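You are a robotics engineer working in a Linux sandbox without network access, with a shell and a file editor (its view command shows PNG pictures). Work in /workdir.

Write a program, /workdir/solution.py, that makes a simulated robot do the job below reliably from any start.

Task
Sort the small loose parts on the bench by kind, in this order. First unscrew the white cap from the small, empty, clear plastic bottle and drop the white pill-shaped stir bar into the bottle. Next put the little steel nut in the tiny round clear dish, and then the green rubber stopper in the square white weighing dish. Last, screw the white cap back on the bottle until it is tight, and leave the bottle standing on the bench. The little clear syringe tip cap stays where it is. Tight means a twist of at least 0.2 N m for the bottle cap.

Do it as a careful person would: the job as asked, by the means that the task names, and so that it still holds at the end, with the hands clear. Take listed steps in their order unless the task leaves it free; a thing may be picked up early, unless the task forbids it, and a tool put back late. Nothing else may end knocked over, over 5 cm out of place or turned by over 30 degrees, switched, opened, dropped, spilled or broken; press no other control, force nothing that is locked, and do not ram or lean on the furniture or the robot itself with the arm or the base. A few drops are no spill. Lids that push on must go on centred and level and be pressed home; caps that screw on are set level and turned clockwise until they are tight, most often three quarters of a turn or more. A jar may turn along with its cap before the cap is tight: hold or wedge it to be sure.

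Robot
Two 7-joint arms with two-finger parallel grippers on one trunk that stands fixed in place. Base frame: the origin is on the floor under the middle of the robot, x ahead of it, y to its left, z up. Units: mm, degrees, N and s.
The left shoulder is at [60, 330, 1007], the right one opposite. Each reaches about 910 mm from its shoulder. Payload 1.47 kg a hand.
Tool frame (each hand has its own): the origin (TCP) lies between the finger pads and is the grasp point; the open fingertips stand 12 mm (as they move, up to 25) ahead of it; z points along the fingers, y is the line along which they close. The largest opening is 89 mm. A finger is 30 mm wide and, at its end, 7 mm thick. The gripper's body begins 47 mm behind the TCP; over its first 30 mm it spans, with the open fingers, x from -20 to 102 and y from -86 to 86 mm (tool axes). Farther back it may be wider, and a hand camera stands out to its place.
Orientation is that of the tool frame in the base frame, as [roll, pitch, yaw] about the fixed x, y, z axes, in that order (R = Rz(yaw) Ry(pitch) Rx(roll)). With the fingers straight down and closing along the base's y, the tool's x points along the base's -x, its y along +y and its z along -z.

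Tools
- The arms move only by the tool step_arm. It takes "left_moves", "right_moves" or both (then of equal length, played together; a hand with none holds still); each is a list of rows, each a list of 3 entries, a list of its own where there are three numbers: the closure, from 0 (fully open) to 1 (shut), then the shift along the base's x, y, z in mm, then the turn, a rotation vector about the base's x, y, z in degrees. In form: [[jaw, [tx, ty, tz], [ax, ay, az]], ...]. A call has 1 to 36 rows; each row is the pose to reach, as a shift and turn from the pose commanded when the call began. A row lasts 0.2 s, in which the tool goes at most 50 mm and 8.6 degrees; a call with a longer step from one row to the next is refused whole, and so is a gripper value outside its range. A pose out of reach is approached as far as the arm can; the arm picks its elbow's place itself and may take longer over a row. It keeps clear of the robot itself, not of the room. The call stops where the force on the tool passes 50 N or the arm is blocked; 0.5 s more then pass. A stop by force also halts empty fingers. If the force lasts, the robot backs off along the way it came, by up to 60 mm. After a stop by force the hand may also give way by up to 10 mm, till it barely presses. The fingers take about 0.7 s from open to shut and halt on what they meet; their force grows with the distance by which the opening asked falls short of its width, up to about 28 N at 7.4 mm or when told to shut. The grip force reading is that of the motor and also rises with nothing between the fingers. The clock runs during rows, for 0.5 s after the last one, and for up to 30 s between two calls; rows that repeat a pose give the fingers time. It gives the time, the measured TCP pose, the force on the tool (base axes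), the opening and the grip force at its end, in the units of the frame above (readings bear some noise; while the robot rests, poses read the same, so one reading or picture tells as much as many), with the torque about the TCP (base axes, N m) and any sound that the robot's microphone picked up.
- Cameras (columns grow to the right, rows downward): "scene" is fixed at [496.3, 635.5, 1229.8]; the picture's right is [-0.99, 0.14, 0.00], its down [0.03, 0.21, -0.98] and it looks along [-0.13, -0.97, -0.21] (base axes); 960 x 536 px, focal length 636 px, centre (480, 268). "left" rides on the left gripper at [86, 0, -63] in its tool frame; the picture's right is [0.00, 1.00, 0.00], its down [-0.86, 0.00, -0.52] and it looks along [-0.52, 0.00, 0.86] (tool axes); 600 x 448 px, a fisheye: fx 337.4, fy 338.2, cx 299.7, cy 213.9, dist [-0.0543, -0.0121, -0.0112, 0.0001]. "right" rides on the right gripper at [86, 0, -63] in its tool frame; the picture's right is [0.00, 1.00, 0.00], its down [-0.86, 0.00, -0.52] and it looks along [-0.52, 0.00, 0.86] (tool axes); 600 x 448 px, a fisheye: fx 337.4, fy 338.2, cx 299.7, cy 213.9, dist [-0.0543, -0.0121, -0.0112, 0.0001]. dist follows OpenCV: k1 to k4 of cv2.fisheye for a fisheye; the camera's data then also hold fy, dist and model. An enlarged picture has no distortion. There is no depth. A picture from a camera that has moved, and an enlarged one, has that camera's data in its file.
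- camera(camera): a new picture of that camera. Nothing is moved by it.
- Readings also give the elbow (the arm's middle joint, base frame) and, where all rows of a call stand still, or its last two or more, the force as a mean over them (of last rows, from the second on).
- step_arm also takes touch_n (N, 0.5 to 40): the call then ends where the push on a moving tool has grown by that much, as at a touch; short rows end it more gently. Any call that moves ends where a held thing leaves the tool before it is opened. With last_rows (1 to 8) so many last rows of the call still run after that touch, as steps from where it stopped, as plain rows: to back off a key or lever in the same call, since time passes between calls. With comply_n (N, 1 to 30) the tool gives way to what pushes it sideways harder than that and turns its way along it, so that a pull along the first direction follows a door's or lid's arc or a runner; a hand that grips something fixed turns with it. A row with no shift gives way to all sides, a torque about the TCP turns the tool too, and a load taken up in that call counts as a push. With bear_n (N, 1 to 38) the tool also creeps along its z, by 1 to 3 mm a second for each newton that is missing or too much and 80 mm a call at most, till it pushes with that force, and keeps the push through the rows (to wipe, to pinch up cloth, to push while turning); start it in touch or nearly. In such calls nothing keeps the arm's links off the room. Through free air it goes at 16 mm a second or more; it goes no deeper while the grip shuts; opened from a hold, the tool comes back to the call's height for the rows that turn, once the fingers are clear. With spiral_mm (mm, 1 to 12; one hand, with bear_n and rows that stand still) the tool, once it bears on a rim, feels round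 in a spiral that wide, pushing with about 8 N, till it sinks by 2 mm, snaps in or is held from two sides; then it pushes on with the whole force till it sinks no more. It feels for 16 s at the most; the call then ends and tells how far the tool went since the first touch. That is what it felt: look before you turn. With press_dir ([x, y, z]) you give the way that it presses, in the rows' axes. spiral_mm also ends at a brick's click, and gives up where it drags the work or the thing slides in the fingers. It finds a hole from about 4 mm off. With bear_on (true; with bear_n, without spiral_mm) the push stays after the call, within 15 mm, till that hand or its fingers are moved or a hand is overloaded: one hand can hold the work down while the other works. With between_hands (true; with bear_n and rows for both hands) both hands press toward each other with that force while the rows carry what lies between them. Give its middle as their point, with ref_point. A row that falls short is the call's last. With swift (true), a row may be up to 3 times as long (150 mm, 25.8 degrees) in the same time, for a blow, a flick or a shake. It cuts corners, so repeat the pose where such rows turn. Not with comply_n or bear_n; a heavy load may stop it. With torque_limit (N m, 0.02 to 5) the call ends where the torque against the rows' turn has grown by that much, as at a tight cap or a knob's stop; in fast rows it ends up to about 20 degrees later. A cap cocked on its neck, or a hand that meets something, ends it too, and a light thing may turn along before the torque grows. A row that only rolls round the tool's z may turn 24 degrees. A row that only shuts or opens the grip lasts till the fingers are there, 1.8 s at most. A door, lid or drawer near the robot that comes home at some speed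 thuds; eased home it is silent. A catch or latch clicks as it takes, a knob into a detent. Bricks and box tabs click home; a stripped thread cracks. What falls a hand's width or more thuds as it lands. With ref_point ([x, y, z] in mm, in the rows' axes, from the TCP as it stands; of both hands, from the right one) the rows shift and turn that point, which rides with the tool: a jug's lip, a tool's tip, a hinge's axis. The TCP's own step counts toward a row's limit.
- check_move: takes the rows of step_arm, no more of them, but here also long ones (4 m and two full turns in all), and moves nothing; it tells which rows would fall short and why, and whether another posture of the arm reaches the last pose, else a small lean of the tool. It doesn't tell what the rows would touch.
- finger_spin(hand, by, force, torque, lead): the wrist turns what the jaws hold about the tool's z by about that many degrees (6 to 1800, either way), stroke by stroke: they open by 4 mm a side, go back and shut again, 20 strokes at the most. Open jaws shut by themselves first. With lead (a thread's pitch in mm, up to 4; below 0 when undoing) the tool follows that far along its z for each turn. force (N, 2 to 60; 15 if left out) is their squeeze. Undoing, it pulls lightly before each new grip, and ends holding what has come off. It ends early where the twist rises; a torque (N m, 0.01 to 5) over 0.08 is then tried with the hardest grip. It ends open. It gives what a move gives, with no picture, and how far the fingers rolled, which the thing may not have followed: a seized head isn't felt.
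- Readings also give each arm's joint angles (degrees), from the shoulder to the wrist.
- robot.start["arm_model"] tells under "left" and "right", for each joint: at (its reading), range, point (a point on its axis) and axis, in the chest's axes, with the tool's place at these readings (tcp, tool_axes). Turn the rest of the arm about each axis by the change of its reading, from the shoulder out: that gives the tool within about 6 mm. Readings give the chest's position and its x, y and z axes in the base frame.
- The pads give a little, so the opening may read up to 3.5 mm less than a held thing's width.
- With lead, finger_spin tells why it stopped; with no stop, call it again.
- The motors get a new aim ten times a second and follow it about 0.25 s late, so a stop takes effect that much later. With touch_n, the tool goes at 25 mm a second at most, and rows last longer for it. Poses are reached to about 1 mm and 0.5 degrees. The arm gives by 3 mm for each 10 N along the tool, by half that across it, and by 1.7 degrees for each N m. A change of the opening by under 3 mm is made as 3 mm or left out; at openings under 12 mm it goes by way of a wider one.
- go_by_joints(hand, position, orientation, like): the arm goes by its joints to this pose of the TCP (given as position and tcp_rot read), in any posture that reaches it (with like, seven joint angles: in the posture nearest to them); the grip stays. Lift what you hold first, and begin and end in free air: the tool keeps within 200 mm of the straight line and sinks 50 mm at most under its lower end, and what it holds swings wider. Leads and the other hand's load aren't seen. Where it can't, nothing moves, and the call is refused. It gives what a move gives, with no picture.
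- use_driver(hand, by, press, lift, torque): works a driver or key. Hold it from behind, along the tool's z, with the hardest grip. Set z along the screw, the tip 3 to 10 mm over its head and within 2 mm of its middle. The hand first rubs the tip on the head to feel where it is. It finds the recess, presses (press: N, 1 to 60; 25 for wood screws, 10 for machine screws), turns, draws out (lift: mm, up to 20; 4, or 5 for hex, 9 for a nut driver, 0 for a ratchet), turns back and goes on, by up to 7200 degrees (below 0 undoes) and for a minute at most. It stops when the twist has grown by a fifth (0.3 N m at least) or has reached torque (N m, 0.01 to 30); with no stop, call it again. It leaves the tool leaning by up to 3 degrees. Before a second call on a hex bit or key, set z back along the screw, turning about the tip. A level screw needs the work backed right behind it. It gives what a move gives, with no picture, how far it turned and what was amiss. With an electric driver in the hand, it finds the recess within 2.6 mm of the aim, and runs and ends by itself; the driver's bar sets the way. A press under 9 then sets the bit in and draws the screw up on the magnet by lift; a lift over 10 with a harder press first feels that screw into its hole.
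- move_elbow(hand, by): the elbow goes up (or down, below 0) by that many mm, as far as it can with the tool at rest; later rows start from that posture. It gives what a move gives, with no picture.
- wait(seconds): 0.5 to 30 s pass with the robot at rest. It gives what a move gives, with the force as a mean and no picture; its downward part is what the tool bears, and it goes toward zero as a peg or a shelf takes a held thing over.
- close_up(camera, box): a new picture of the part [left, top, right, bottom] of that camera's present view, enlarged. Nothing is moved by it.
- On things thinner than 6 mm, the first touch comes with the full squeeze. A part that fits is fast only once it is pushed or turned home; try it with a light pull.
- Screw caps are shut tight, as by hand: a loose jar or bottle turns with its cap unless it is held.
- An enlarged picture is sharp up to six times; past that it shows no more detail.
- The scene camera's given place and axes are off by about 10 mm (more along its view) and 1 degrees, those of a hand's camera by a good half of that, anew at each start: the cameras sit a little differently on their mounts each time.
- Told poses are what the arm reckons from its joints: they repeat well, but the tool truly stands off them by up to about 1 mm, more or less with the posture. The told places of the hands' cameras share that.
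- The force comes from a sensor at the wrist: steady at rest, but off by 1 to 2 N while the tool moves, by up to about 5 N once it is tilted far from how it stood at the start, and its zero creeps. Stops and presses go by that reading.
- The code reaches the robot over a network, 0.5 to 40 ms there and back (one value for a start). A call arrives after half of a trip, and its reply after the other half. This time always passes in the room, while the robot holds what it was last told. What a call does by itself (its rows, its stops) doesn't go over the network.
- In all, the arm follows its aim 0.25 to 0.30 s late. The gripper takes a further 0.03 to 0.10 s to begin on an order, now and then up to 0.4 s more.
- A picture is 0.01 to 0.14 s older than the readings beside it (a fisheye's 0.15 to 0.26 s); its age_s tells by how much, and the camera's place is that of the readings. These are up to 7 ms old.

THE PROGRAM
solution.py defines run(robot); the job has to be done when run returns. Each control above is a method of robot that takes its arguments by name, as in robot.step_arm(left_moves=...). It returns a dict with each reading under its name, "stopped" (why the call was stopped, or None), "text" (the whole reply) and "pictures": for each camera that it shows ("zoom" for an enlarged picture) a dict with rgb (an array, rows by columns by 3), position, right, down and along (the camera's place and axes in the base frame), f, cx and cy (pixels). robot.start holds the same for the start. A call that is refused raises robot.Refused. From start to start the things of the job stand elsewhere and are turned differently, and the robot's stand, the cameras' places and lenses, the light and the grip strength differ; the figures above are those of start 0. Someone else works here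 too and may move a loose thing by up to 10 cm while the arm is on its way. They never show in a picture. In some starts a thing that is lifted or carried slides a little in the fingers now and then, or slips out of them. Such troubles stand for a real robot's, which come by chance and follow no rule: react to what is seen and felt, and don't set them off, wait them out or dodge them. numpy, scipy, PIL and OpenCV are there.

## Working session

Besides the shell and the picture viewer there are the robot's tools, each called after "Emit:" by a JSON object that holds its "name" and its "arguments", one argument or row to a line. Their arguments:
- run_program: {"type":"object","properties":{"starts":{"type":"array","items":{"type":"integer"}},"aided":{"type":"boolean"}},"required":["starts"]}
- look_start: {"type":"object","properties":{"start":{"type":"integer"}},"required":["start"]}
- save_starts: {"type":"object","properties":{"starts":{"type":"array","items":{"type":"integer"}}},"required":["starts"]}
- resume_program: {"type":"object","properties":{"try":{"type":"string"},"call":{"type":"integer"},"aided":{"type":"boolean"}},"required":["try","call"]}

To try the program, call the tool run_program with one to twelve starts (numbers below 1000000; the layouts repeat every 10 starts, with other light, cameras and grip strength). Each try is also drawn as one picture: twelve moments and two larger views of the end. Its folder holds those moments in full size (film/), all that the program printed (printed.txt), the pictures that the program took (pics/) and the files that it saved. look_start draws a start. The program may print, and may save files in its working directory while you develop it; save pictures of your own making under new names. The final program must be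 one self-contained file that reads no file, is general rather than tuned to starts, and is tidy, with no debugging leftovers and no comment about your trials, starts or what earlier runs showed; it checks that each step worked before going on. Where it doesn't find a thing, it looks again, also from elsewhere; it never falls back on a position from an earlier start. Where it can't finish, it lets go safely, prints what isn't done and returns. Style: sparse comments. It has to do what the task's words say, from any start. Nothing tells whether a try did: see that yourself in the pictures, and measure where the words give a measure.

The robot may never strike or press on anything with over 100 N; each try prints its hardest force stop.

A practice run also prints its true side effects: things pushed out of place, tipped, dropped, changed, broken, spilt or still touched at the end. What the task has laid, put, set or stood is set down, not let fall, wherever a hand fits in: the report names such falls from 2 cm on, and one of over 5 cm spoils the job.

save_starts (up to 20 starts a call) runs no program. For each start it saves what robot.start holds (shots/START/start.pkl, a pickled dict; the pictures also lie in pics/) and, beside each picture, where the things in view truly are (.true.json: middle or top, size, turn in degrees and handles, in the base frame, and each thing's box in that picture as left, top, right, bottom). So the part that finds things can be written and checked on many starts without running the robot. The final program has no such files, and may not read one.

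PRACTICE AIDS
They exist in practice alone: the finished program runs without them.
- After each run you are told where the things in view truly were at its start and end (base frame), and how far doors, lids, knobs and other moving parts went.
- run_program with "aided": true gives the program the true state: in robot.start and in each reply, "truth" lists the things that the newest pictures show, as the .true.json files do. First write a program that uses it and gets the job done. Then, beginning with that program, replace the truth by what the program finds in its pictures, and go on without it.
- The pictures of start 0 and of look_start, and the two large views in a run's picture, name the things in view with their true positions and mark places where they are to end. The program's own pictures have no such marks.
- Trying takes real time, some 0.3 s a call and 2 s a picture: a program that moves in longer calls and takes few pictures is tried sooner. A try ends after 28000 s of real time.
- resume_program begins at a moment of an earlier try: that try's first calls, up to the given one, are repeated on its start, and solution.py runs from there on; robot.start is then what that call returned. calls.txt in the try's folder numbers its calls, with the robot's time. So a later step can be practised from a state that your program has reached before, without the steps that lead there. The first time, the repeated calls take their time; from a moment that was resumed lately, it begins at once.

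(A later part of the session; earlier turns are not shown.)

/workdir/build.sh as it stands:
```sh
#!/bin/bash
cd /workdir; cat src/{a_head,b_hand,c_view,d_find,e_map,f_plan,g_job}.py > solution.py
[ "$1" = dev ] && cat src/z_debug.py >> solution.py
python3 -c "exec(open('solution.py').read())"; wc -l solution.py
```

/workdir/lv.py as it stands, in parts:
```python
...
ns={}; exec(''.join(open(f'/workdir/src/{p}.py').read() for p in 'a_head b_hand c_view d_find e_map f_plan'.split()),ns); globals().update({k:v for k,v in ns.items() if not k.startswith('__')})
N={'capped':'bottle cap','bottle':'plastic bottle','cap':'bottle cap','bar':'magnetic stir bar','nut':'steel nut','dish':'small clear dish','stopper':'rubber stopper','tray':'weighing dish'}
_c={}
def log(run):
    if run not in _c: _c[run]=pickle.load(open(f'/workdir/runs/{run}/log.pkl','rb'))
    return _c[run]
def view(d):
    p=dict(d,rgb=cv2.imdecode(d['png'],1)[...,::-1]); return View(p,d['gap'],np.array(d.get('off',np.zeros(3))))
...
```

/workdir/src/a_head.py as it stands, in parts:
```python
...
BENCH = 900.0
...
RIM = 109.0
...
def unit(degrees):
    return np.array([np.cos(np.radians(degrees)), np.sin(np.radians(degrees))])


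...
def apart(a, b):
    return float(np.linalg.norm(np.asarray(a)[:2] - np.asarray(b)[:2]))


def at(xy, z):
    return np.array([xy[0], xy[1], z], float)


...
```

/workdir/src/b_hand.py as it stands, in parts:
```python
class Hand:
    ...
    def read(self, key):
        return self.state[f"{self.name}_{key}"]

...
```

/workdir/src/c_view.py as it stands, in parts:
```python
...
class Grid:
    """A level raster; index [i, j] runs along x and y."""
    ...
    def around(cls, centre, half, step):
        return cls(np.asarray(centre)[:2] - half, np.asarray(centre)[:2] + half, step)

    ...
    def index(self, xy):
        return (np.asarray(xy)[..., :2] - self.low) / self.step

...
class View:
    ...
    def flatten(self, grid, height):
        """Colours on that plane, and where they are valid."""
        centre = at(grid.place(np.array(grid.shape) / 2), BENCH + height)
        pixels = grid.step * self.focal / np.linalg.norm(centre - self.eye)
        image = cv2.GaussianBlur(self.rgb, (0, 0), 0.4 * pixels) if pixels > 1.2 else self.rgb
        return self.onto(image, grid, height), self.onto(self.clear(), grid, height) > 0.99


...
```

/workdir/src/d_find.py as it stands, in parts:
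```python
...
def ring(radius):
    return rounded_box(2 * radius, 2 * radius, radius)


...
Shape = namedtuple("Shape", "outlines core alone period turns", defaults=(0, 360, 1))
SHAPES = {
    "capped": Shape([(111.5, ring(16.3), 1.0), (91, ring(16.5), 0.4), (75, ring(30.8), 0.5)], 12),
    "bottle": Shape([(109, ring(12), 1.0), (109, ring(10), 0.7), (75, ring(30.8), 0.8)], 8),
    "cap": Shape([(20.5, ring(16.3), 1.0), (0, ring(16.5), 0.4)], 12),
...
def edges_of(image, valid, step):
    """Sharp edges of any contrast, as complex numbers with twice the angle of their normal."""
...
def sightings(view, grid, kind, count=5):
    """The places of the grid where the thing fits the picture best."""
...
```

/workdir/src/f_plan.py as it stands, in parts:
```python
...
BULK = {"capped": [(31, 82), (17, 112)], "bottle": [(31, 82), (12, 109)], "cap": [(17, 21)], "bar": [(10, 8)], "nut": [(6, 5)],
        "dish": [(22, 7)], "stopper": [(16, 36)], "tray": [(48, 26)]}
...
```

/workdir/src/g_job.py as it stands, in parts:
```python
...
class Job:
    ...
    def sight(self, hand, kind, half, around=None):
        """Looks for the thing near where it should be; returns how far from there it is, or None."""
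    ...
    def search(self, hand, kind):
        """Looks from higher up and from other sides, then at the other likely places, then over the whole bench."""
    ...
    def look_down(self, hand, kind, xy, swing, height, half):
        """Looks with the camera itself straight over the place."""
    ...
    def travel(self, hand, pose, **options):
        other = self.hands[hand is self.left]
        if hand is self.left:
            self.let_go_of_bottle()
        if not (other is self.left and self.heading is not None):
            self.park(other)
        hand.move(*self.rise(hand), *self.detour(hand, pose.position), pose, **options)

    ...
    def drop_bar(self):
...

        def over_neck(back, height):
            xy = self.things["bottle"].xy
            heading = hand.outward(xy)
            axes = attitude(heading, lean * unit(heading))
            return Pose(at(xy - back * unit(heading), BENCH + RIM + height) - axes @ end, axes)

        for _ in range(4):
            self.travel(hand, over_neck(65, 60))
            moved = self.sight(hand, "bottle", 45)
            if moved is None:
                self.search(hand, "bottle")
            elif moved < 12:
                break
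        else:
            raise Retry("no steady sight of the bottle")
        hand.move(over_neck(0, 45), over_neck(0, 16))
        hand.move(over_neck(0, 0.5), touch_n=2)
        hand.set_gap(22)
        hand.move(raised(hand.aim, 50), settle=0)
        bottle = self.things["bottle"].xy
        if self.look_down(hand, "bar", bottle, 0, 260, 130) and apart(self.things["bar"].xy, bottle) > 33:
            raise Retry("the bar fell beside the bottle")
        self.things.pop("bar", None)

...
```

View /workdir/v/a.png

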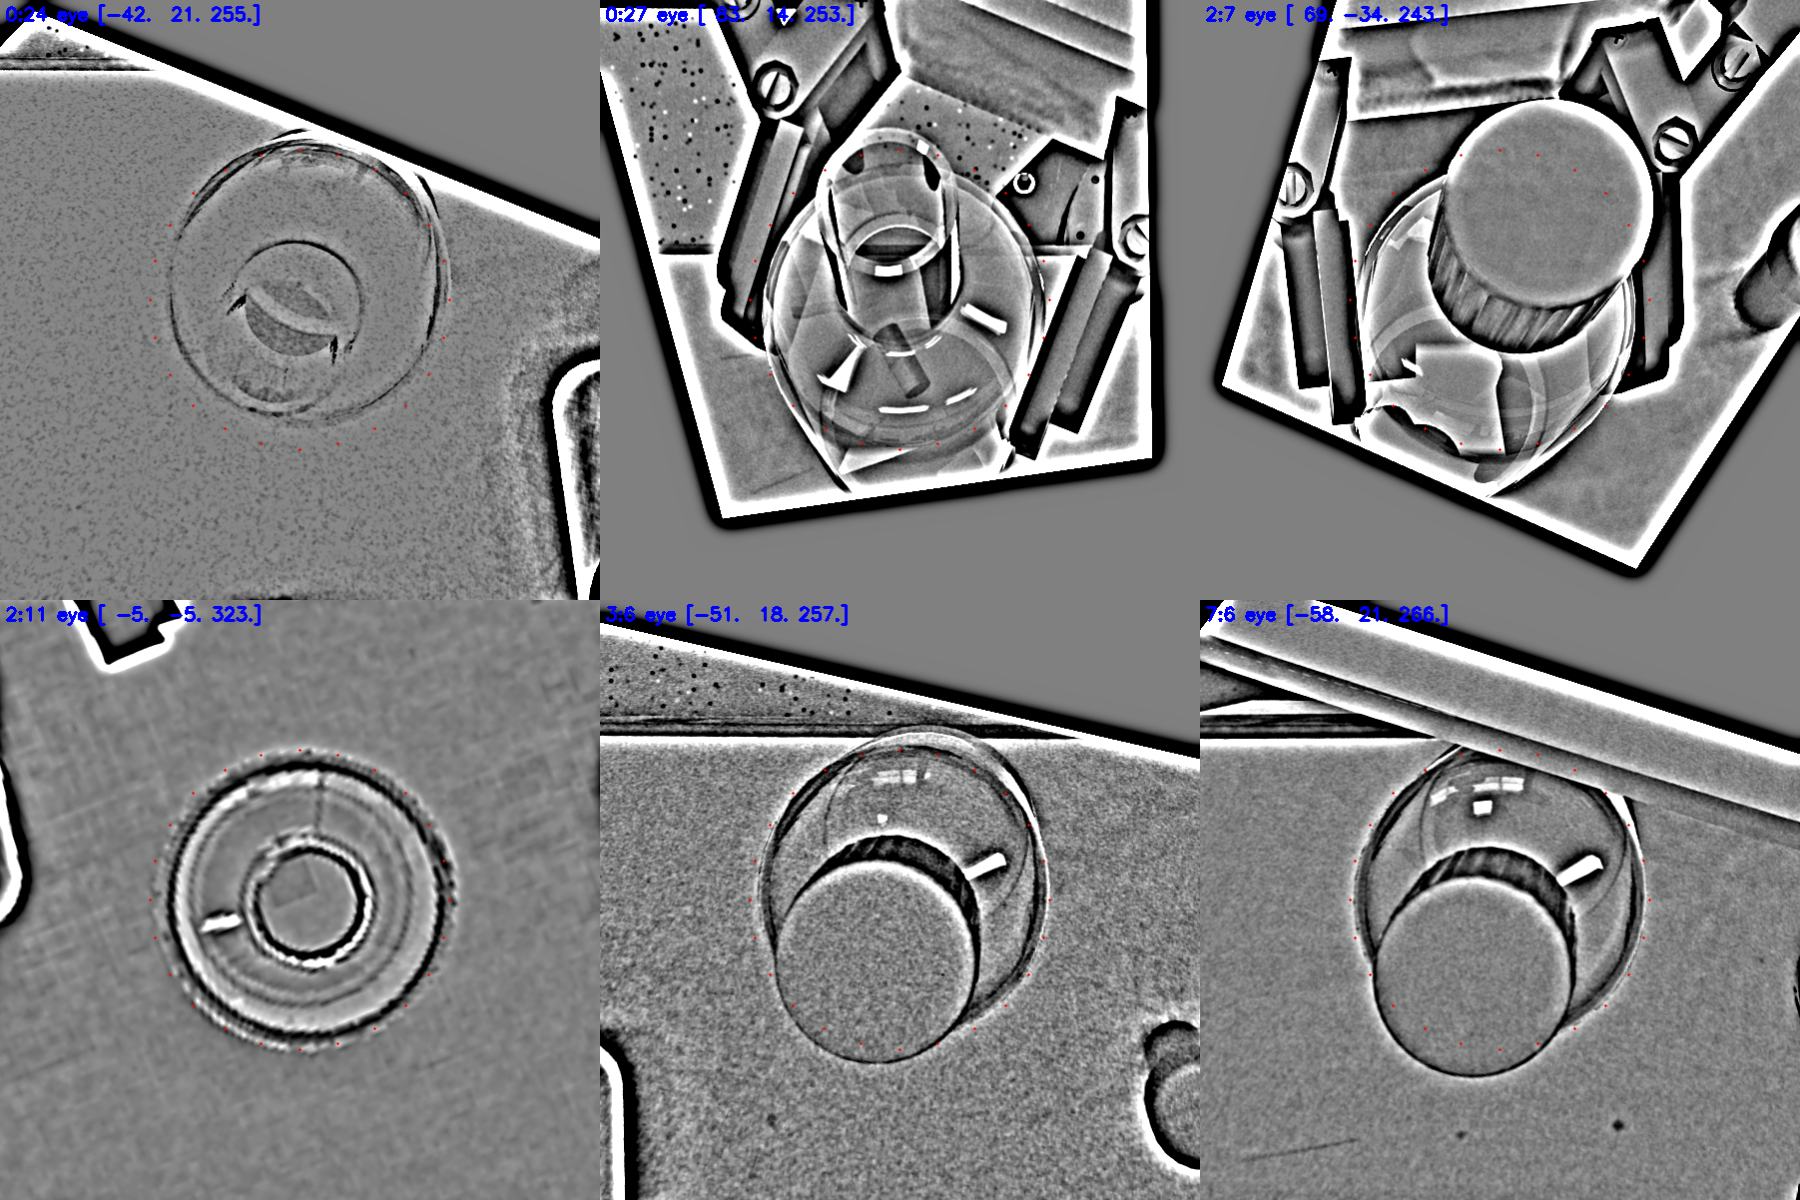

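```bash
cd /workdir; cat > t4.py <<'E'
from lv import *
def scan(items,zs,rs):
    M=np.zeros((len(items),len(zs),len(rs)))
    for n,(v,xy) in enumerate(items):
        g=Grid.around(xy,48,0.35)
        for a,z in enumerate(zs):
            f,_=edges_of(*v.flatten(g,z),g.step); f=cv2.GaussianBlur(f.real,(0,0),1)+1j*cv2.GaussianBlur(f.imag,(0,0),1)
            for b,r in enumerate(rs):
                p,nn=ring(r); p=p[::3]; nn=nn[::3]; ix=g.index(xy+np.column_stack([p.real,p.imag])).round().astype(int)
                M[n,a,b]=(f[ix[:,0],ix[:,1]]*np.conj(nn**2)).real.mean()
    return M
def items(L):
    o=[]
    for s,ix in L:
        for i in ix:
            d=log('013_start'+s)['views'][i]; v=view(d); xy=np.array(d['truth']['plastic bottle']['centre'][:2])
            if d['res'] is not None and apart(d['seen'][1],xy)<3: xy=d['seen'][1]
            o.append((v,xy))
    return o
zs=np.arange(0,118,3); rs=np.arange(8,34,0.5)
ims=[]
for L in ((('0',(12,24,27)),('2',(10,11,13)),('3',(10,)),('7',(10,))),(('0',(6,7)),('2',(6,7)),('3',(6,7)),('7',(6,7)))):
    M=scan(items(L),zs,rs).mean(0)
    pk=np.argwhere((M==ndimage.maximum_filter(M,3))&(M>0.13))
    print(sorted([(round(M[a,b],2),int(zs[a]),float(rs[b])) for a,b in pk],reverse=True)[:14])
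E
python3 t4.py
```

```text
[(np.float64(0.33), 111, 10.5), (np.float64(0.26), 81, 25.5), (np.float64(0.26), 75, 27.5), (np.float64(0.25), 84, 12.0), (np.float64(0.25), 72, 29.0), (np.float64(0.24), 78, 28.5), (np.float64(0.24), 66, 30.0), (np.float64(0.23), 90, 21.5), (np.float64(0.23), 87, 23.5), (np.float64(0.22), 99, 19.0), (np.float64(0.18), 114, 23.0), (np.float64(0.18), 102, 24.5), (np.float64(0.18), 54, 31.0), (np.float64(0.18), 27, 27.5)]
[(np.float64(0.64), 111, 16.5), (np.float64(0.43), 114, 15.0), (np.float64(0.37), 63, 30.5), (np.float64(0.32), 90, 16.5), (np.float64(0.31), 105, 19.0), (np.float64(0.27), 66, 27.5), (np.float64(0.21), 90, 31.0), (np.float64(0.2), 87, 33.0), (np.float64(0.19), 93, 29.0), (np.float64(0.17), 96, 26.5), (np.float64(0.15), 99, 25.0), (np.float64(0.14), 78, 11.5), (np.float64(0.14), 0, 29.5)]
```

```bash
cd /workdir; python3 - <<'E'
import re
p='src/d_find.py'; s=open(p).read()
s=s.replace('''    "capped": Shape([(111.5, ring(16.3), 1.0), (91, ring(16.5), 0.4), (75, ring(30.8), 0.5)], 12),
    "bottle": Shape([(109, ring(12), 1.0), (109, ring(10), 0.7), (75, ring(30.8), 0.8)], 8),''','''    "capped": Shape([(111.5, ring(16.4), 1.0), (90.5, ring(16.5), 0.4), (64, ring(30.4), 0.7)], 12),
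    "bottle": Shape([(110, ring(10.5), 1.0), (84, ring(12), 0.5), (64, ring(30.4), 1.0), (66, ring(27.7), 0.6)], 8),''')
open(p,'w').write(s)
p='src/g_job.py'; s=open(p).read()
s=s.replace('''            self.travel(hand, over_neck(65, 60))
            moved = self.sight(hand, "bottle", 45)
            if moved is None:
                self.search(hand, "bottle")
            elif moved < 12:
                break
''','''            before = self.things["bottle"].xy
            if not self.look_down(hand, "bottle", before, 0, 180, 40):
                self.search(hand, "bottle")
            elif apart(before, self.things["bottle"].xy) < 12:
                break
''')
s=s.replace("over_neck(back, height)","over_neck(height)").replace("at(xy - back * unit(heading), BENCH + RIM + height)","at(xy, BENCH + RIM + height)").replace("over_neck(0, ","over_neck(")
open(p,'w').write(s)
E
cat > t5.py <<'E'
# re-run the detector on logged views: t5.py kind runglob
from lv import *
import glob
kind=sys.argv[1]
for r in sorted(sum([glob.glob('runs/'+g) for g in sys.argv[2:]],[])):
    r=r[5:]
    for i,d in enumerate(log(r)['views']):
        if d.get('name')==kind:
            v=view(d); half=d['half']+BULK[kind][0][0]; st=float(np.clip(half/220,.3,.6)); t=d['truth'].get(N[kind]); t=np.array(t['centre'][:2])
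            F=sightings(v,Grid.around(d['exp'],half+20,st*(1.6 if kind=='tray' else 1)),kind)
            T=[s for s in F if apart(s.xy,t)<8]; O=[s for s in F if apart(s.xy,t)>=8]
            print(r,i,d['ctx'].split('/')[-2],d['half'],'true',(round(T[0].score,2),(T[0].xy-t).round(1)) if T else None,'other',(round(O[0].score,2),O[0].xy.round()) if O else None)
E
python3 t5.py bottle '013_*' | awk 'NR<=9 || NR%9==0'; python3 t5.py capped '013_*'; ./build.sh dev
```

```text
013_start0 12 drop_bar 45 true (0.23, array([-0.5,  1. ])) other (0.19, array([ 503., -288.]))
013_start0 24 hold_bottle 40 true (0.41, array([-0.8,  0.1])) other None
013_start0 27 over_bottle 12 true (0.32, array([-0.9,  0.1])) other (0.15, array([ 422., -259.]))
013_start2 10 drop_bar 45 true None other None
013_start2 11 search 190 true (0.58, array([-0.2,  1.8])) other (0.25, array([771., -80.]))
013_start2 12 drop_bar 45 true None other None
013_start2 13 search 190 true (0.55, array([-0. ,  1.4])) other (0.26, array([771., -79.]))
013_start2 14 drop_bar 45 true None other None
013_start2 15 search 190 true (0.58, array([-0.4,  2.2])) other (0.26, array([771., -79.]))
013_start2 24 drop_bar 45 true None other None
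013_start2 33 search 190 true (0.55, array([-0.4,  2.2])) other (0.26, array([771., -79.]))
013_start2 42 drop_bar 45 true None other None
013_start2 51 search 190 true (0.58, array([0.2, 2.2])) other (0.26, array([768., -80.]))
013_start3 12 drop_bar 45 true None other None
013_start3 21 search 190 true (0.2, array([ 0.8, -0.8])) other (0.3, array([515., 100.]))
013_start3 30 drop_bar 45 true None other None
013_start7 15 search 190 true None other (0.32, array([ 582., -219.]))
013_start7 24 drop_bar 45 true None other None
013_start7 33 search 190 true None other (0.32, array([ 583., -219.]))
013_start7 42 drop_bar 45 true None other None
013_start7 51 search 190 true None other (0.31, array([ 581., -220.]))
013_start0 6 hold_bottle 40 true (0.45, array([ 0.1, -0.2])) other (0.15, array([ 431., -263.]))
013_start0 7 over_bottle 12 true (0.48, array([-1.5,  1. ])) other None
013_start2 6 hold_bottle 40 true (0.4, array([ 0.9, -0.9])) other (0.15, array([ 592., -120.]))
013_start2 7 over_bottle 12 true (0.53, array([-0.4,  0.4])) other None
013_start3 6 hold_bottle 40 true (0.5, array([-0. , -0.2])) other None
013_start3 7 over_bottle 12 true (0.49, array([-1.3, -1.2])) other None
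013_start7 6 hold_bottle 40 true (0.54, array([ 1.7, -0.5])) other None
013_start7 7 over_bottle 12 true (0.49, array([0.4, 0.4])) other None
1087 solution.py
```

```bash
cd /workdir; python3 t5.py bottle '013_start[37]' | awk '$2==11||$2==13'
```

```text
013_start3 11 search 190 true (0.42, array([ 1., -3.])) other (0.22, array([506.,  51.]))
013_start3 13 search 190 true (0.24, array([ 0.6, -1.6])) other (0.28, array([512.,  88.]))
013_start7 11 search 190 true (0.5, array([ 3. , -1.2])) other (0.25, array([ 556., -195.]))
013_start7 13 search 190 true None other (0.33, array([ 576., -215.]))
```

Emit:
{"name": "run_program", "arguments": {
  "starts": [101,102,103,104,105,106,107,108,109],
  "aided": true
}}

```text
start 101: the program ran to its end; ended at 275 s after 158 calls; force stops 0; side effects: none; picture: runs/014_start101/film.png
truly, at the start (base frame, mm): plastic bottle middle [591.0, -176.0, 954.0], turned -67.0 degrees; magnetic stir bar middle [492.0, 177.0, 904.0], turned -110.0 degrees; steel nut middle [476.0, 334.0, 902.0], turned -66.0 degrees; small clear dish middle [489.0, -194.0, 903.0], turned 52.0 degrees; rubber stopper middle [477.0, -118.0, 918.0], turned 153.0 degrees; weighing dish middle [514.0, -293.0, 913.0], turned 99.0 degrees; tube cap middle [491.0, 260.0, 993.0], turned -110.0 degrees; sample tube middle [491.0, 260.0, 948.0], turned -110.0 degrees; syringe tip cap middle [540.0, 78.0, 908.0], turned -90.0 degrees; bottle cap middle [591.0, -176.0, 1002.0], turned -67.0 degrees
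truly, at the end (base frame, mm): plastic bottle middle [590.0, -174.0, 954.0], turned -67.0 degrees; magnetic stir bar middle [583.0, -188.0, 908.0], turned 154.0 degrees; steel nut middle [488.0, -194.0, 906.0], turned 21.0 degrees; small clear dish middle [489.0, -194.0, 903.0], turned 52.0 degrees; rubber stopper middle [514.0, -293.0, 922.0], turned 153.0 degrees; weighing dish middle [514.0, -293.0, 913.0], turned 99.0 degrees; tube cap middle [491.0, 260.0, 993.0], turned -110.0 degrees; sample tube middle [491.0, 260.0, 948.0], turned -110.0 degrees; glass beaker middle [558.0, 313.0, 945.0], turned -115.0 degrees; syringe tip cap middle [540.0, 78.0, 908.0], turned -90.0 degrees; tweezers arm middle [465.0, -630.0, 905.0], turned to -0.0 degrees (shut 0.0, open 3.0); tweezers middle [465.0, -638.0, 901.0], turned -93.0 degrees; stop key middle [664.0, 195.0, 945.0], slid to -0.0 (shut 0.0, open 2.0); volume key middle [664.0, 219.0, 945.0], slid to -0.0 (shut 0.0, open 2.0); run key middle [664.0, 171.0, 945.0], slid to -0.0 (shut 0.0, open 2.0); rate key middle [664.0, 243.0, 945.0], slid to -0.0 (shut 0.0, open 2.0)
truly, parts that move: tweezers arm turns from 0 (shut) to 3 (open) degrees: -0 at the start, -0 to -0 on the way, -0 at the end; rate key slides from 0 (shut) to 2 (open) mm: -0 at the start, -0 to -0 on the way, -0 at the end; volume key slides from 0 (shut) to 2 (open) mm: -0 at the start, -0 to -0 on the way, -0 at the end; stop key slides from 0 (shut) to 2 (open) mm: -0 at the start, -0 to -0 on the way, -0 at the end; space key slides from 0 (shut) to 1 (open) mm: -0 at the start, -0 to -0 on the way, -0 at the end; microtube lid turns from 0 (shut) to 130 (open) degrees: -0 at the start, -0 to -0 on the way, -0 at the end; run key slides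 from 0 (shut) to 2 (open) mm: -0 at the start, -0 to -0 on the way, -0 at the end; microtube lid turns from 0 (shut) to 130 (open) degrees: -0 at the start, -0 to -0 on the way, -0 at the end

start 102: the program ran to its end; ended at 280 s after 159 calls; force stops 0; side effects: none; picture: runs/014_start102/film.png
truly, at the start (base frame, mm): plastic bottle middle [604.0, -112.0, 954.0], turned -5.0 degrees; magnetic stir bar middle [439.0, 166.0, 904.0], turned 100.0 degrees; steel nut middle [418.0, 68.0, 902.0], turned -177.0 degrees; small clear dish middle [575.0, 42.0, 903.0], turned 86.0 degrees; rubber stopper middle [574.0, -21.0, 918.0], turned 108.0 degrees; weighing dish middle [581.0, -223.0, 913.0], turned 13.0 degrees; tube cap middle [491.0, 310.0, 993.0], turned -110.0 degrees; sample tube middle [491.0, 310.0, 948.0], turned -110.0 degrees; bottle cap middle [604.0, -112.0, 1002.0], turned -5.0 degrees; syringe tip cap middle [540.0, 128.0, 908.0], turned -90.0 degrees; glass beaker middle [558.0, 363.0, 945.0], turned -115.0 degrees; run key middle [664.0, 221.0, 945.0], slid to -0.0 (shut 0.0, open 2.0); stop key middle [664.0, 245.0, 945.0], slid to -0.0 (shut 0.0, open 2.0); volume key middle [664.0, 269.0, 945.0], slid to -0.0 (shut 0.0, open 2.0); rate key middle [664.0, 293.0, 945.0], slid to -0.0 (shut 0.0, open 2.0); microtube lid middle [715.0, -238.0, 1009.0], turned to -0.0 degrees (shut 0.0, open 130.0)
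truly, at the end (base frame, mm): plastic bottle middle [605.0, -111.0, 954.0], turned -6.0 degrees; magnetic stir bar middle [590.0, -101.0, 908.0], turned 174.0 degrees; steel nut middle [573.0, 42.0, 906.0], turned 149.0 degrees; small clear dish middle [575.0, 42.0, 903.0], turned 86.0 degrees; rubber stopper middle [581.0, -223.0, 922.0], turned 128.0 degrees; weighing dish middle [581.0, -223.0, 913.0], turned 13.0 degrees; tube cap middle [491.0, 310.0, 993.0], turned -110.0 degrees; sample tube middle [491.0, 310.0, 948.0], turned -110.0 degrees; syringe tip cap middle [540.0, 128.0, 908.0], turned -90.0 degrees; tweezers arm middle [465.0, -580.0, 905.0], turned to -0.0 degrees (shut 0.0, open 3.0); tweezers middle [465.0, -588.0, 901.0], turned -92.0 degrees; glass beaker middle [558.0, 363.0, 945.0], turned -115.0 degrees; run key middle [664.0, 221.0, 945.0], slid to -0.0 (shut 0.0, open 2.0); stop key middle [664.0, 245.0, 945.0], slid to -0.0 (shut 0.0, open 2.0); volume key middle [664.0, 269.0, 945.0], slid to -0.0 (shut 0.0, open 2.0); rate key middle [664.0, 293.0, 945.0], slid to -0.0 (shut 0.0, open 2.0)
truly, parts that move: run key slides from 0 (shut) to 2 (open) mm: -0 at the start, -0 to -0 on the way, -0 at the end; stop key slides from 0 (shut) to 2 (open) mm: -0 at the start, -0 to -0 on the way, -0 at the end; volume key slides from 0 (shut) to 2 (open) mm: -0 at the start, -0 to -0 on the way, -0 at the end; rate key slides from 0 (shut) to 2 (open) mm: -0 at the start, -0 to -0 on the way, -0 at the end; microtube lid turns from 0 (shut) to 130 (open) degrees: -0 at the start, -0 to -0 on the way, -0 at the end; tweezers arm turns from 0 (shut) to 3 (open) degrees: -0 at the start, -0 to -0 on the way, -0 at the end; microtube lid turns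 from 0 (shut) to 130 (open) degrees: -0 at the start, -0 to -0 on the way, -0 at the end; microtube lid turns from 0 (shut) to 130 (open) degrees: -0 at the start, -0 to -0 on the way, -0 at the end

start 103: the program ran to its end; ended at 284 s after 158 calls; force stops 0; side effects: none; picture: runs/014_start103/film.png
truly, at the start (base frame, mm): plastic bottle middle [480.0, -59.0, 954.0], turned 93.0 degrees; magnetic stir bar middle [534.0, 220.0, 904.0], turned 160.0 degrees; steel nut middle [536.0, 408.0, 902.0], turned 62.0 degrees; small clear dish middle [656.0, -34.0, 903.0], turned -123.0 degrees; rubber stopper middle [542.0, 12.0, 918.0], turned -29.0 degrees; weighing dish middle [568.0, -172.0, 913.0], turned 92.0 degrees; bottle cap middle [480.0, -59.0, 1002.0], turned 93.0 degrees; tube cap middle [541.0, 310.0, 993.0], turned -110.0 degrees; sample tube middle [541.0, 310.0, 948.0], turned -110.0 degrees; syringe tip cap middle [590.0, 128.0, 908.0], turned -90.0 degrees; glass beaker middle [608.0, 363.0, 945.0], turned -115.0 degrees; run key middle [714.0, 221.0, 945.0], slid to -0.0 (shut 0.0, open 2.0); stop key middle [714.0, 245.0, 945.0], slid to -0.0 (shut 0.0, open 2.0)
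truly, at the end (base frame, mm): plastic bottle middle [482.0, -56.0, 954.0], turned 95.0 degrees; magnetic stir bar middle [483.0, -44.0, 908.0], turned -99.0 degrees; steel nut middle [655.0, -32.0, 906.0], turned 24.0 degrees; small clear dish middle [656.0, -34.0, 903.0], turned -123.0 degrees; rubber stopper middle [567.0, -172.0, 922.0], turned 30.0 degrees; weighing dish middle [568.0, -172.0, 913.0], turned 92.0 degrees; tube cap middle [541.0, 310.0, 993.0], turned -110.0 degrees; sample tube middle [541.0, 310.0, 948.0], turned -110.0 degrees; bottle cap middle [482.0, -56.0, 1002.0], turned -170.0 degrees; syringe tip cap middle [590.0, 128.0, 908.0], turned -90.0 degrees; tweezers arm middle [515.0, -580.0, 905.0], turned to -0.0 degrees (shut 0.0, open 3.0); tweezers middle [515.0, -588.0, 901.0], turned -92.0 degrees; glass beaker middle [608.0, 363.0, 945.0], turned -115.0 degrees; run key middle [714.0, 221.0, 945.0], slid to -0.0 (shut 0.0, open 2.0); stop key middle [714.0, 245.0, 945.0], slid to -0.0 (shut 0.0, open 2.0); volume key middle [714.0, 269.0, 945.0], slid to -0.0 (shut 0.0, open 2.0)
truly, parts that move: run key slides from 0 (shut) to 2 (open) mm: -0 at the start, -0 to -0 on the way, -0 at the end; stop key slides from 0 (shut) to 2 (open) mm: -0 at the start, -0 to -0 on the way, -0 at the end; tweezers arm turns from 0 (shut) to 3 (open) degrees: -0 at the start, -0 to -0 on the way, -0 at the end; rate key slides from 0 (shut) to 2 (open) mm: -0 at the start, -0 to -0 on the way, -0 at the end; volume key slides from 0 (shut) to 2 (open) mm: -0 at the start, -0 to -0 on the way, -0 at the end; microtube lid turns from 0 (shut) to 130 (open) degrees: -0 at the start, -0 to -0 on the way, -0 at the end; microtube lid turns from 0 (shut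) to 130 (open) degrees: -0 at the start, -0 to -0 on the way, -0 at the end; microtube lid turns from 0 (shut) to 130 (open) degrees: -0 at the start, -0 to -0 on the way, -0 at the end

start 104: the program ran to its end; ended at 261 s after 157 calls; force stops 0; side effects: none; picture: runs/014_start104/film.png
truly, at the start (base frame, mm): plastic bottle middle [548.0, -162.0, 954.0], turned -68.0 degrees; magnetic stir bar middle [722.0, 56.0, 904.0], turned -78.0 degrees; steel nut middle [532.0, 54.0, 902.0], turned 54.0 degrees; small clear dish middle [599.0, 64.0, 903.0], turned -92.0 degrees; rubber stopper middle [510.0, 128.0, 918.0], turned 144.0 degrees; weighing dish middle [686.0, -73.0, 913.0], turned 37.0 degrees; bottle cap middle [548.0, -162.0, 1002.0], turned -68.0 degrees
truly, at the end (base frame, mm): plastic bottle middle [553.0, -152.0, 954.0], turned -60.0 degrees; magnetic stir bar middle [533.0, -151.0, 913.0], turned -46.0 degrees; steel nut middle [604.0, 66.0, 906.0], turned 34.0 degrees; small clear dish middle [599.0, 64.0, 903.0], turned -92.0 degrees; rubber stopper middle [685.0, -73.0, 922.0], turned -176.0 degrees; weighing dish middle [686.0, -73.0, 913.0], turned 37.0 degrees; tube cap middle [541.0, 360.0, 993.0], turned -110.0 degrees; sample tube middle [541.0, 360.0, 948.0], turned -110.0 degrees; syringe tip cap middle [590.0, 178.0, 908.0], turned -90.0 degrees; tweezers arm middle [515.0, -530.0, 905.0], turned to -0.0 degrees (shut 0.0, open 3.0); tweezers middle [515.0, -538.0, 901.0], turned -92.0 degrees; glass beaker middle [608.0, 413.0, 945.0], turned -115.0 degrees; run key middle [714.0, 271.0, 945.0], slid to -0.0 (shut 0.0, open 2.0); stop key middle [714.0, 295.0, 945.0], slid to -0.0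 (shut 0.0, open 2.0); volume key middle [714.0, 319.0, 945.0], slid to -0.0 (shut 0.0, open 2.0); bottle cap middle [553.0, -152.0, 1002.0], turned 42.0 degrees
truly, parts that move: tweezers arm turns from 0 (shut) to 3 (open) degrees: -0 at the start, -0 to -0 on the way, -0 at the end; rate key slides from 0 (shut) to 2 (open) mm: -0 at the start, -0 to -0 on the way, -0 at the end; volume key slides from 0 (shut) to 2 (open) mm: -0 at the start, -0 to -0 on the way, -0 at the end; stop key slides from 0 (shut) to 2 (open) mm: -0 at the start, -0 to -0 on the way, -0 at the end; run key slides from 0 (shut) to 2 (open) mm: -0 at the start, -0 to -0 on the way, -0 at the end; microtube lid turns from 0 (shut) to 130 (open) degrees: -0 at the start, -0 to -0 on the way, -0 at the end; microtube lid turns from 0 (shut) to 130 (open) degrees: -0 at the start, -0 to -0 on the way, -0 at the end; microtube lid turns from 0 (shut) to 130 (open) degrees: -0 at the start, -0 to -0 on the way, -0 at the end

start 105: the program ran to its end; ended at 274 s after 159 calls; force stops 0; side effects: none; picture: runs/014_start105/film.png
truly, at the start (base frame, mm): plastic bottle middle [635.0, -88.0, 954.0], turned 116.0 degrees; magnetic stir bar middle [527.0, 165.0, 904.0], turned 48.0 degrees; steel nut middle [482.0, 245.0, 902.0], turned 58.0 degrees; small clear dish middle [506.0, -11.0, 903.0], turned -82.0 degrees; rubber stopper middle [497.0, -193.0, 918.0], turned 61.0 degrees; weighing dish middle [493.0, -360.0, 913.0], turned -104.0 degrees; tube cap middle [541.0, 310.0, 993.0], turned -110.0 degrees; sample tube middle [541.0, 310.0, 948.0], turned -110.0 degrees; syringe tip cap middle [590.0, 128.0, 908.0], turned -90.0 degrees; bottle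 cap middle [635.0, -88.0, 1002.0], turned 116.0 degrees; glass beaker middle [608.0, 363.0, 945.0], turned -115.0 degrees; run key middle [714.0, 221.0, 945.0], slid to -0.0 (shut 0.0, open 2.0); stop key middle [714.0, 245.0, 945.0], slid to -0.0 (shut 0.0, open 2.0)
truly, at the end (base frame, mm): plastic bottle middle [635.0, -87.0, 954.0], turned 116.0 degrees; magnetic stir bar middle [620.0, -94.0, 913.0], turned -94.0 degrees; steel nut middle [504.0, -12.0, 906.0], turned 55.0 degrees; small clear dish middle [506.0, -11.0, 903.0], turned -82.0 degrees; rubber stopper middle [493.0, -360.0, 922.0], turned 61.0 degrees; weighing dish middle [493.0, -360.0, 913.0], turned -104.0 degrees; tube cap middle [541.0, 310.0, 993.0], turned -110.0 degrees; sample tube middle [541.0, 310.0, 948.0], turned -110.0 degrees; syringe tip cap middle [590.0, 128.0, 908.0], turned -90.0 degrees; tweezers arm middle [515.0, -580.0, 905.0], turned to -0.0 degrees (shut 0.0, open 3.0); tweezers middle [515.0, -588.0, 901.0], turned -92.0 degrees; glass beaker middle [608.0, 363.0, 945.0], turned -115.0 degrees; run key middle [714.0, 221.0, 945.0], slid to -0.0 (shut 0.0, open 2.0); stop key middle [714.0, 245.0, 945.0], slid to -0.0 (shut 0.0, open 2.0); volume key middle [714.0, 269.0, 945.0], slid to -0.0 (shut 0.0, open 2.0); rate key middle [714.0, 293.0, 945.0], slid to -0.0 (shut 0.0, open 2.0)
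truly, parts that move: run key slides from 0 (shut) to 2 (open) mm: -0 at the start, -0 to -0 on the way, -0 at the end; stop key slides from 0 (shut) to 2 (open) mm: -0 at the start, -0 to -0 on the way, -0 at the end; tweezers arm turns from 0 (shut) to 3 (open) degrees: -0 at the start, -0 to -0 on the way, -0 at the end; rate key slides from 0 (shut) to 2 (open) mm: -0 at the start, -0 to -0 on the way, -0 at the end; volume key slides from 0 (shut) to 2 (open) mm: -0 at the start, -0 to -0 on the way, -0 at the end; microtube lid turns from 0 (shut) to 130 (open) degrees: -0 at the start, -0 to -0 on the way, -0 at the end; microtube lid turns from 0 (shut) to 130 (open) degrees: -0 at the start, -0 to -0 on the way, -0 at the end; microtube lid turns from 0 (shut) to 130 (open) degrees: -0 at the start, -0 to -0 on the way, -0 at the end

start 106: the program ran to its end; ended at 206 s after 130 calls; force stops 0; side effects: none; picture: runs/014_start106/film.png
truly, at the start (base frame, mm): plastic bottle middle [553.0, -168.0, 954.0], turned 103.0 degrees; magnetic stir bar middle [649.0, 78.0, 904.0], turned 109.0 degrees; steel nut middle [527.0, 176.0, 902.0], turned -176.0 degrees; small clear dish middle [671.0, -99.0, 903.0], turned 75.0 degrees; rubber stopper middle [505.0, 9.0, 918.0], turned 150.0 degrees; weighing dish middle [558.0, -294.0, 913.0], turned -127.0 degrees; bottle cap middle [553.0, -168.0, 1002.0], turned 103.0 degrees; tube cap middle [541.0, 310.0, 993.0], turned -110.0 degrees; syringe tip cap middle [590.0, 128.0, 908.0], turned -90.0 degrees; sample tube middle [541.0, 310.0, 948.0], turned -110.0 degrees
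truly, at the end (base frame, mm): plastic bottle middle [554.0, -167.0, 954.0], turned 104.0 degrees; magnetic stir bar middle [719.0, 101.0, 904.0], turned 110.0 degrees; steel nut middle [527.0, 176.0, 902.0], turned -176.0 degrees; small clear dish middle [671.0, -99.0, 903.0], turned 75.0 degrees; rubber stopper middle [505.0, 9.0, 918.0], turned 150.0 degrees; weighing dish middle [558.0, -294.0, 913.0], turned -127.0 degrees; pump power switch middle [750.0, 108.0, 932.0], turned to 12.0 degrees (shut -12.0, open 12.0); buffer stopcock middle [864.0, 50.0, 1014.0], turned to 0.0 degrees (shut 0.0, open 90.0); syringe middle [865.0, 100.0, 1003.0], turned 131.0 degrees; buffer line connector middle [865.0, 24.0, 1003.0], turned 131.0 degrees; buffer line middle [841.0, -43.0, 1027.0]; splash shield middle [817.0, -51.0, 999.0], turned -89.0 degrees; run key middle [714.0, 221.0, 945.0], slid to -0.0 (shut 0.0, open 2.0); tube fitting middle [807.0, -76.0, 999.0], turned -89.0 degrees; buffer syringe plunger middle [865.0, 178.0, 1004.0], slid to 19.0 (shut 60.0, open 0.0); syringe clamp middle [898.0, 136.0, 1016.0], turned to -0.0 degrees (shut 0.0, open 85.0)
truly, parts that move: tweezers arm turns from 0 (shut) to 3 (open) degrees: -0 at the start, -0 to -0 on the way, -0 at the end; rate key slides from 0 (shut) to 2 (open) mm: -0 at the start, -0 to -0 on the way, -0 at the end; volume key slides from 0 (shut) to 2 (open) mm: -0 at the start, -0 to -0 on the way, -0 at the end; stop key slides from 0 (shut) to 2 (open) mm: -0 at the start, -0 to -0 on the way, -0 at the end; run key slides from 0 (shut) to 2 (open) mm: -0 at the start, -0 to -0 on the way, -0 at the end; microtube lid turns from 0 (shut) to 130 (open) degrees: -0 at the start, -0 to -0 on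 the way, -0 at the end; microtube lid turns from 0 (shut) to 130 (open) degrees: -0 at the start, -0 to -0 on the way, -0 at the end; microtube lid turns from 0 (shut) to 130 (open) degrees: -0 at the start, -0 to -0 on the way, -0 at the end
the fingers missed the bar; trying again
the fingers missed the bar; trying again
the fingers missed the bar; trying again
the fingers missed the bar; trying again
the fingers missed the bar; trying again
the fingers missed the bar; trying again
EXC Failed('too many tries')

start 107: the program ran to its end; ended at 268 s after 156 calls; force stops 0; side effects: none; picture: runs/014_start107/film.png
truly, at the start (base frame, mm): plastic bottle middle [479.0, -129.0, 954.0], turned -168.0 degrees; magnetic stir bar middle [561.0, 181.0, 904.0], turned -129.0 degrees; steel nut middle [494.0, 98.0, 902.0], turned 111.0 degrees; small clear dish middle [523.0, -32.0, 903.0], turned -56.0 degrees; rubber stopper middle [536.0, 42.0, 918.0], turned 129.0 degrees; weighing dish middle [675.0, -142.0, 913.0], turned 106.0 degrees; tube cap middle [541.0, 310.0, 993.0], turned -110.0 degrees; bottle cap middle [479.0, -129.0, 1002.0], turned -168.0 degrees; sample tube middle [541.0, 310.0, 948.0], turned -110.0 degrees; syringe tip cap middle [590.0, 128.0, 908.0], turned -90.0 degrees; glass beaker middle [608.0, 363.0, 945.0], turned -115.0 degrees
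truly, at the end (base frame, mm): plastic bottle middle [480.0, -127.0, 954.0], turned -168.0 degrees; magnetic stir bar middle [471.0, -121.0, 908.0], turned 148.0 degrees; steel nut middle [523.0, -32.0, 906.0], turned 102.0 degrees; small clear dish middle [523.0, -32.0, 903.0], turned -56.0 degrees; rubber stopper middle [676.0, -141.0, 922.0], turned 159.0 degrees; weighing dish middle [675.0, -142.0, 913.0], turned 106.0 degrees; tube cap middle [541.0, 310.0, 993.0], turned -110.0 degrees; sample tube middle [541.0, 310.0, 948.0], turned -110.0 degrees; syringe tip cap middle [590.0, 128.0, 908.0], turned -90.0 degrees; tweezers arm middle [515.0, -580.0, 905.0], turned to -0.0 degrees (shut 0.0, open 3.0); tweezers middle [515.0, -588.0, 901.0], turned -93.0 degrees; glass beaker middle [608.0, 363.0, 945.0], turned -115.0 degrees; bottle cap middle [480.0, -127.0, 1002.0], turned -72.0 degrees; run key middle [714.0, 221.0, 945.0], slid to -0.0 (shut 0.0, open 2.0); stop key middle [714.0, 245.0, 945.0], slid to -0.0 (shut 0.0, open 2.0); volume key middle [714.0, 269.0, 945.0], slid to -0.0 (shut 0.0, open 2.0)
truly, parts that move: tweezers arm turns from 0 (shut) to 3 (open) degrees: -0 at the start, -0 to -0 on the way, -0 at the end; rate key slides from 0 (shut) to 2 (open) mm: -0 at the start, -0 to -0 on the way, -0 at the end; volume key slides from 0 (shut) to 2 (open) mm: -0 at the start, -0 to -0 on the way, -0 at the end; stop key slides from 0 (shut) to 2 (open) mm: -0 at the start, -0 to -0 on the way, -0 at the end; run key slides from 0 (shut) to 2 (open) mm: -0 at the start, -0 to -0 on the way, -0 at the end; microtube lid turns from 0 (shut) to 130 (open) degrees: -0 at the start, -0 to -0 on the way, -0 at the end; microtube lid turns from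 0 (shut) to 130 (open) degrees: -0 at the start, -0 to -0 on the way, -0 at the end; microtube lid turns from 0 (shut) to 130 (open) degrees: -0 at the start, -0 to -0 on the way, -0 at the end

start 108: the program ran to its end; ended at 278 s after 209 calls; force stops 0; side effects: hex nut is still touched; picture: runs/014_start108/film.png
truly, at the start (base frame, mm): plastic bottle middle [494.0, -125.0, 954.0], turned -171.0 degrees; magnetic stir bar middle [489.0, 150.0, 904.0], turned -12.0 degrees; steel nut middle [615.0, 392.0, 902.0], turned -58.0 degrees; small clear dish middle [612.0, 7.0, 903.0], turned -160.0 degrees; rubber stopper middle [646.0, -52.0, 918.0], turned 114.0 degrees; weighing dish middle [510.0, -271.0, 913.0], turned 60.0 degrees; tube cap middle [541.0, 260.0, 993.0], turned -110.0 degrees; bottle cap middle [494.0, -125.0, 1002.0], turned -171.0 degrees; sample tube middle [541.0, 260.0, 948.0], turned -110.0 degrees; syringe tip cap middle [590.0, 78.0, 908.0], turned -90.0 degrees; glass beaker middle [608.0, 313.0, 945.0], turned -115.0 degrees
truly, at the end (base frame, mm): plastic bottle middle [493.0, -126.0, 954.0], turned -171.0 degrees; magnetic stir bar middle [478.0, -133.0, 908.0], turned 20.0 degrees; steel nut middle [611.0, 7.0, 960.0], turned -90.0 degrees; small clear dish middle [612.0, 7.0, 903.0], turned -160.0 degrees; rubber stopper middle [646.0, -52.0, 918.0], turned 114.0 degrees; weighing dish middle [510.0, -271.0, 913.0], turned 60.0 degrees; syringe tip cap middle [590.0, 78.0, 908.0], turned -90.0 degrees; bottle cap middle [621.0, -149.0, 910.0], turned -149.0 degrees; run key middle [714.0, 171.0, 945.0], slid to -0.0 (shut 0.0, open 2.0); stop key middle [714.0, 195.0, 945.0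], slid to -0.0 (shut 0.0, open 2.0); volume key middle [714.0, 219.0, 945.0], slid to -0.0 (shut 0.0, open 2.0); reader cable plug middle [834.0, -38.0, 928.0], turned -179.0 degrees; splash shield middle [817.0, -101.0, 999.0], turned -89.0 degrees; tube fitting middle [807.0, -126.0, 999.0], turned -89.0 degrees; rate key middle [714.0, 243.0, 945.0], slid to -0.0 (shut 0.0, open 2.0); flow cell middle [814.0, -132.0, 986.0], turned -89.0 degrees
truly, parts that move: tweezers arm turns from 0 (shut) to 3 (open) degrees: -0 at the start, -0 to -0 on the way, -0 at the end; rate key slides from 0 (shut) to 2 (open) mm: -0 at the start, -0 to -0 on the way, -0 at the end; volume key slides from 0 (shut) to 2 (open) mm: -0 at the start, -0 to -0 on the way, -0 at the end; stop key slides from 0 (shut) to 2 (open) mm: -0 at the start, -0 to -0 on the way, -0 at the end; run key slides from 0 (shut) to 2 (open) mm: -0 at the start, -0 to -0 on the way, -0 at the end; microtube lid turns from 0 (shut) to 130 (open) degrees: -0 at the start, -0 to -0 on the way, -0 at the end; microtube lid turns from 0 (shut) to 130 (open) degrees: -0 at the start, -0 to -0 on the way, -0 at the end; microtube lid turns from 0 (shut) to 130 (open) degrees: -0 at the start, -0 to -0 on the way, -0 at the end
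no steady sight of the dish; trying again
no steady sight of the dish; trying again
no steady sight of the dish; trying again
no steady sight of the dish; trying again
no steady sight of the dish; trying again
no steady sight of the dish; trying again
EXC Failed('too many tries')

start 109: the program ran to its end; ended at 249 s after 149 calls; force stops 0; side effects: none; picture: runs/014_start109/film.png
truly, at the start (base frame, mm): plastic bottle middle [434.0, -252.0, 954.0], turned 175.0 degrees; magnetic stir bar middle [581.0, -19.0, 904.0], turned -152.0 degrees; steel nut middle [479.0, 464.0, 902.0], turned -92.0 degrees; small clear dish middle [537.0, 93.0, 903.0], turned -115.0 degrees; rubber stopper middle [444.0, 26.0, 918.0], turned -32.0 degrees; weighing dish middle [587.0, -199.0, 913.0], turned 97.0 degrees; bottle cap middle [434.0, -252.0, 1002.0], turned 175.0 degrees; tube cap middle [491.0, 360.0, 993.0], turned -110.0 degrees; syringe tip cap middle [540.0, 178.0, 908.0], turned -90.0 degrees
truly, at the end (base frame, mm): plastic bottle middle [435.0, -252.0, 954.0], turned 175.0 degrees; magnetic stir bar middle [420.0, -255.0, 908.0], turned 9.0 degrees; steel nut middle [486.0, 170.0, 905.0], turned -141.0 degrees; small clear dish middle [537.0, 93.0, 903.0], turned -115.0 degrees; rubber stopper middle [444.0, 26.0, 918.0], turned -32.0 degrees; weighing dish middle [587.0, -199.0, 913.0], turned 97.0 degrees; tube fitting middle [757.0, -43.0, 999.0], turned -89.0 degrees; tube fitting middle [757.0, -26.0, 999.0], turned -89.0 degrees; buffer line middle [791.0, 7.0, 1027.0]; vent line middle [794.0, -94.0, 1017.0]; sample line middle [818.0, -5.0, 1036.0]; flow cell middle [764.0, -32.0, 986.0], turned -89.0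 degrees; waste line middle [822.0, -55.0, 1023.0]; splash shield middle [767.0, -1.0, 999.0], turned -89.0 degrees; microtube lid middle [746.0, -146.0, 1009.0], turned to -0.0 degrees (shut 0.0, open 130.0); microtube lid middle [729.0, -147.0, 1009.0], turned to -0.0 degrees (shut 0.0, open 130.0)
truly, parts that move: tweezers arm turns from 0 (shut) to 3 (open) degrees: -0 at the start, -0 to -0 on the way, -0 at the end; rate key slides from 0 (shut) to 2 (open) mm: -0 at the start, -0 to -0 on the way, -0 at the end; volume key slides from 0 (shut) to 2 (open) mm: -0 at the start, -0 to -0 on the way, -0 at the end; stop key slides from 0 (shut) to 2 (open) mm: -0 at the start, -0 to -0 on the way, -0 at the end; microtube lid turns from 0 (shut) to 130 (open) degrees: -0 at the start, -0 to -0 on the way, -0 at the end; microtube lid turns from 0 (shut) to 130 (open) degrees: -0 at the start, -0 to -0 on the way, -0 at the end; microtube lid turns from 0 (shut) to 130 (open) degrees: -0 at the start, -0 to -0 on the way, -0 at the end; microtube lid turns from 0 (shut) to 130 (open) degrees: -0 at the start, -0 to -0 on the way, -0 at the end
the nut slipped out; trying again
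EXC Failed('the nut is nowhere to be seen')
```

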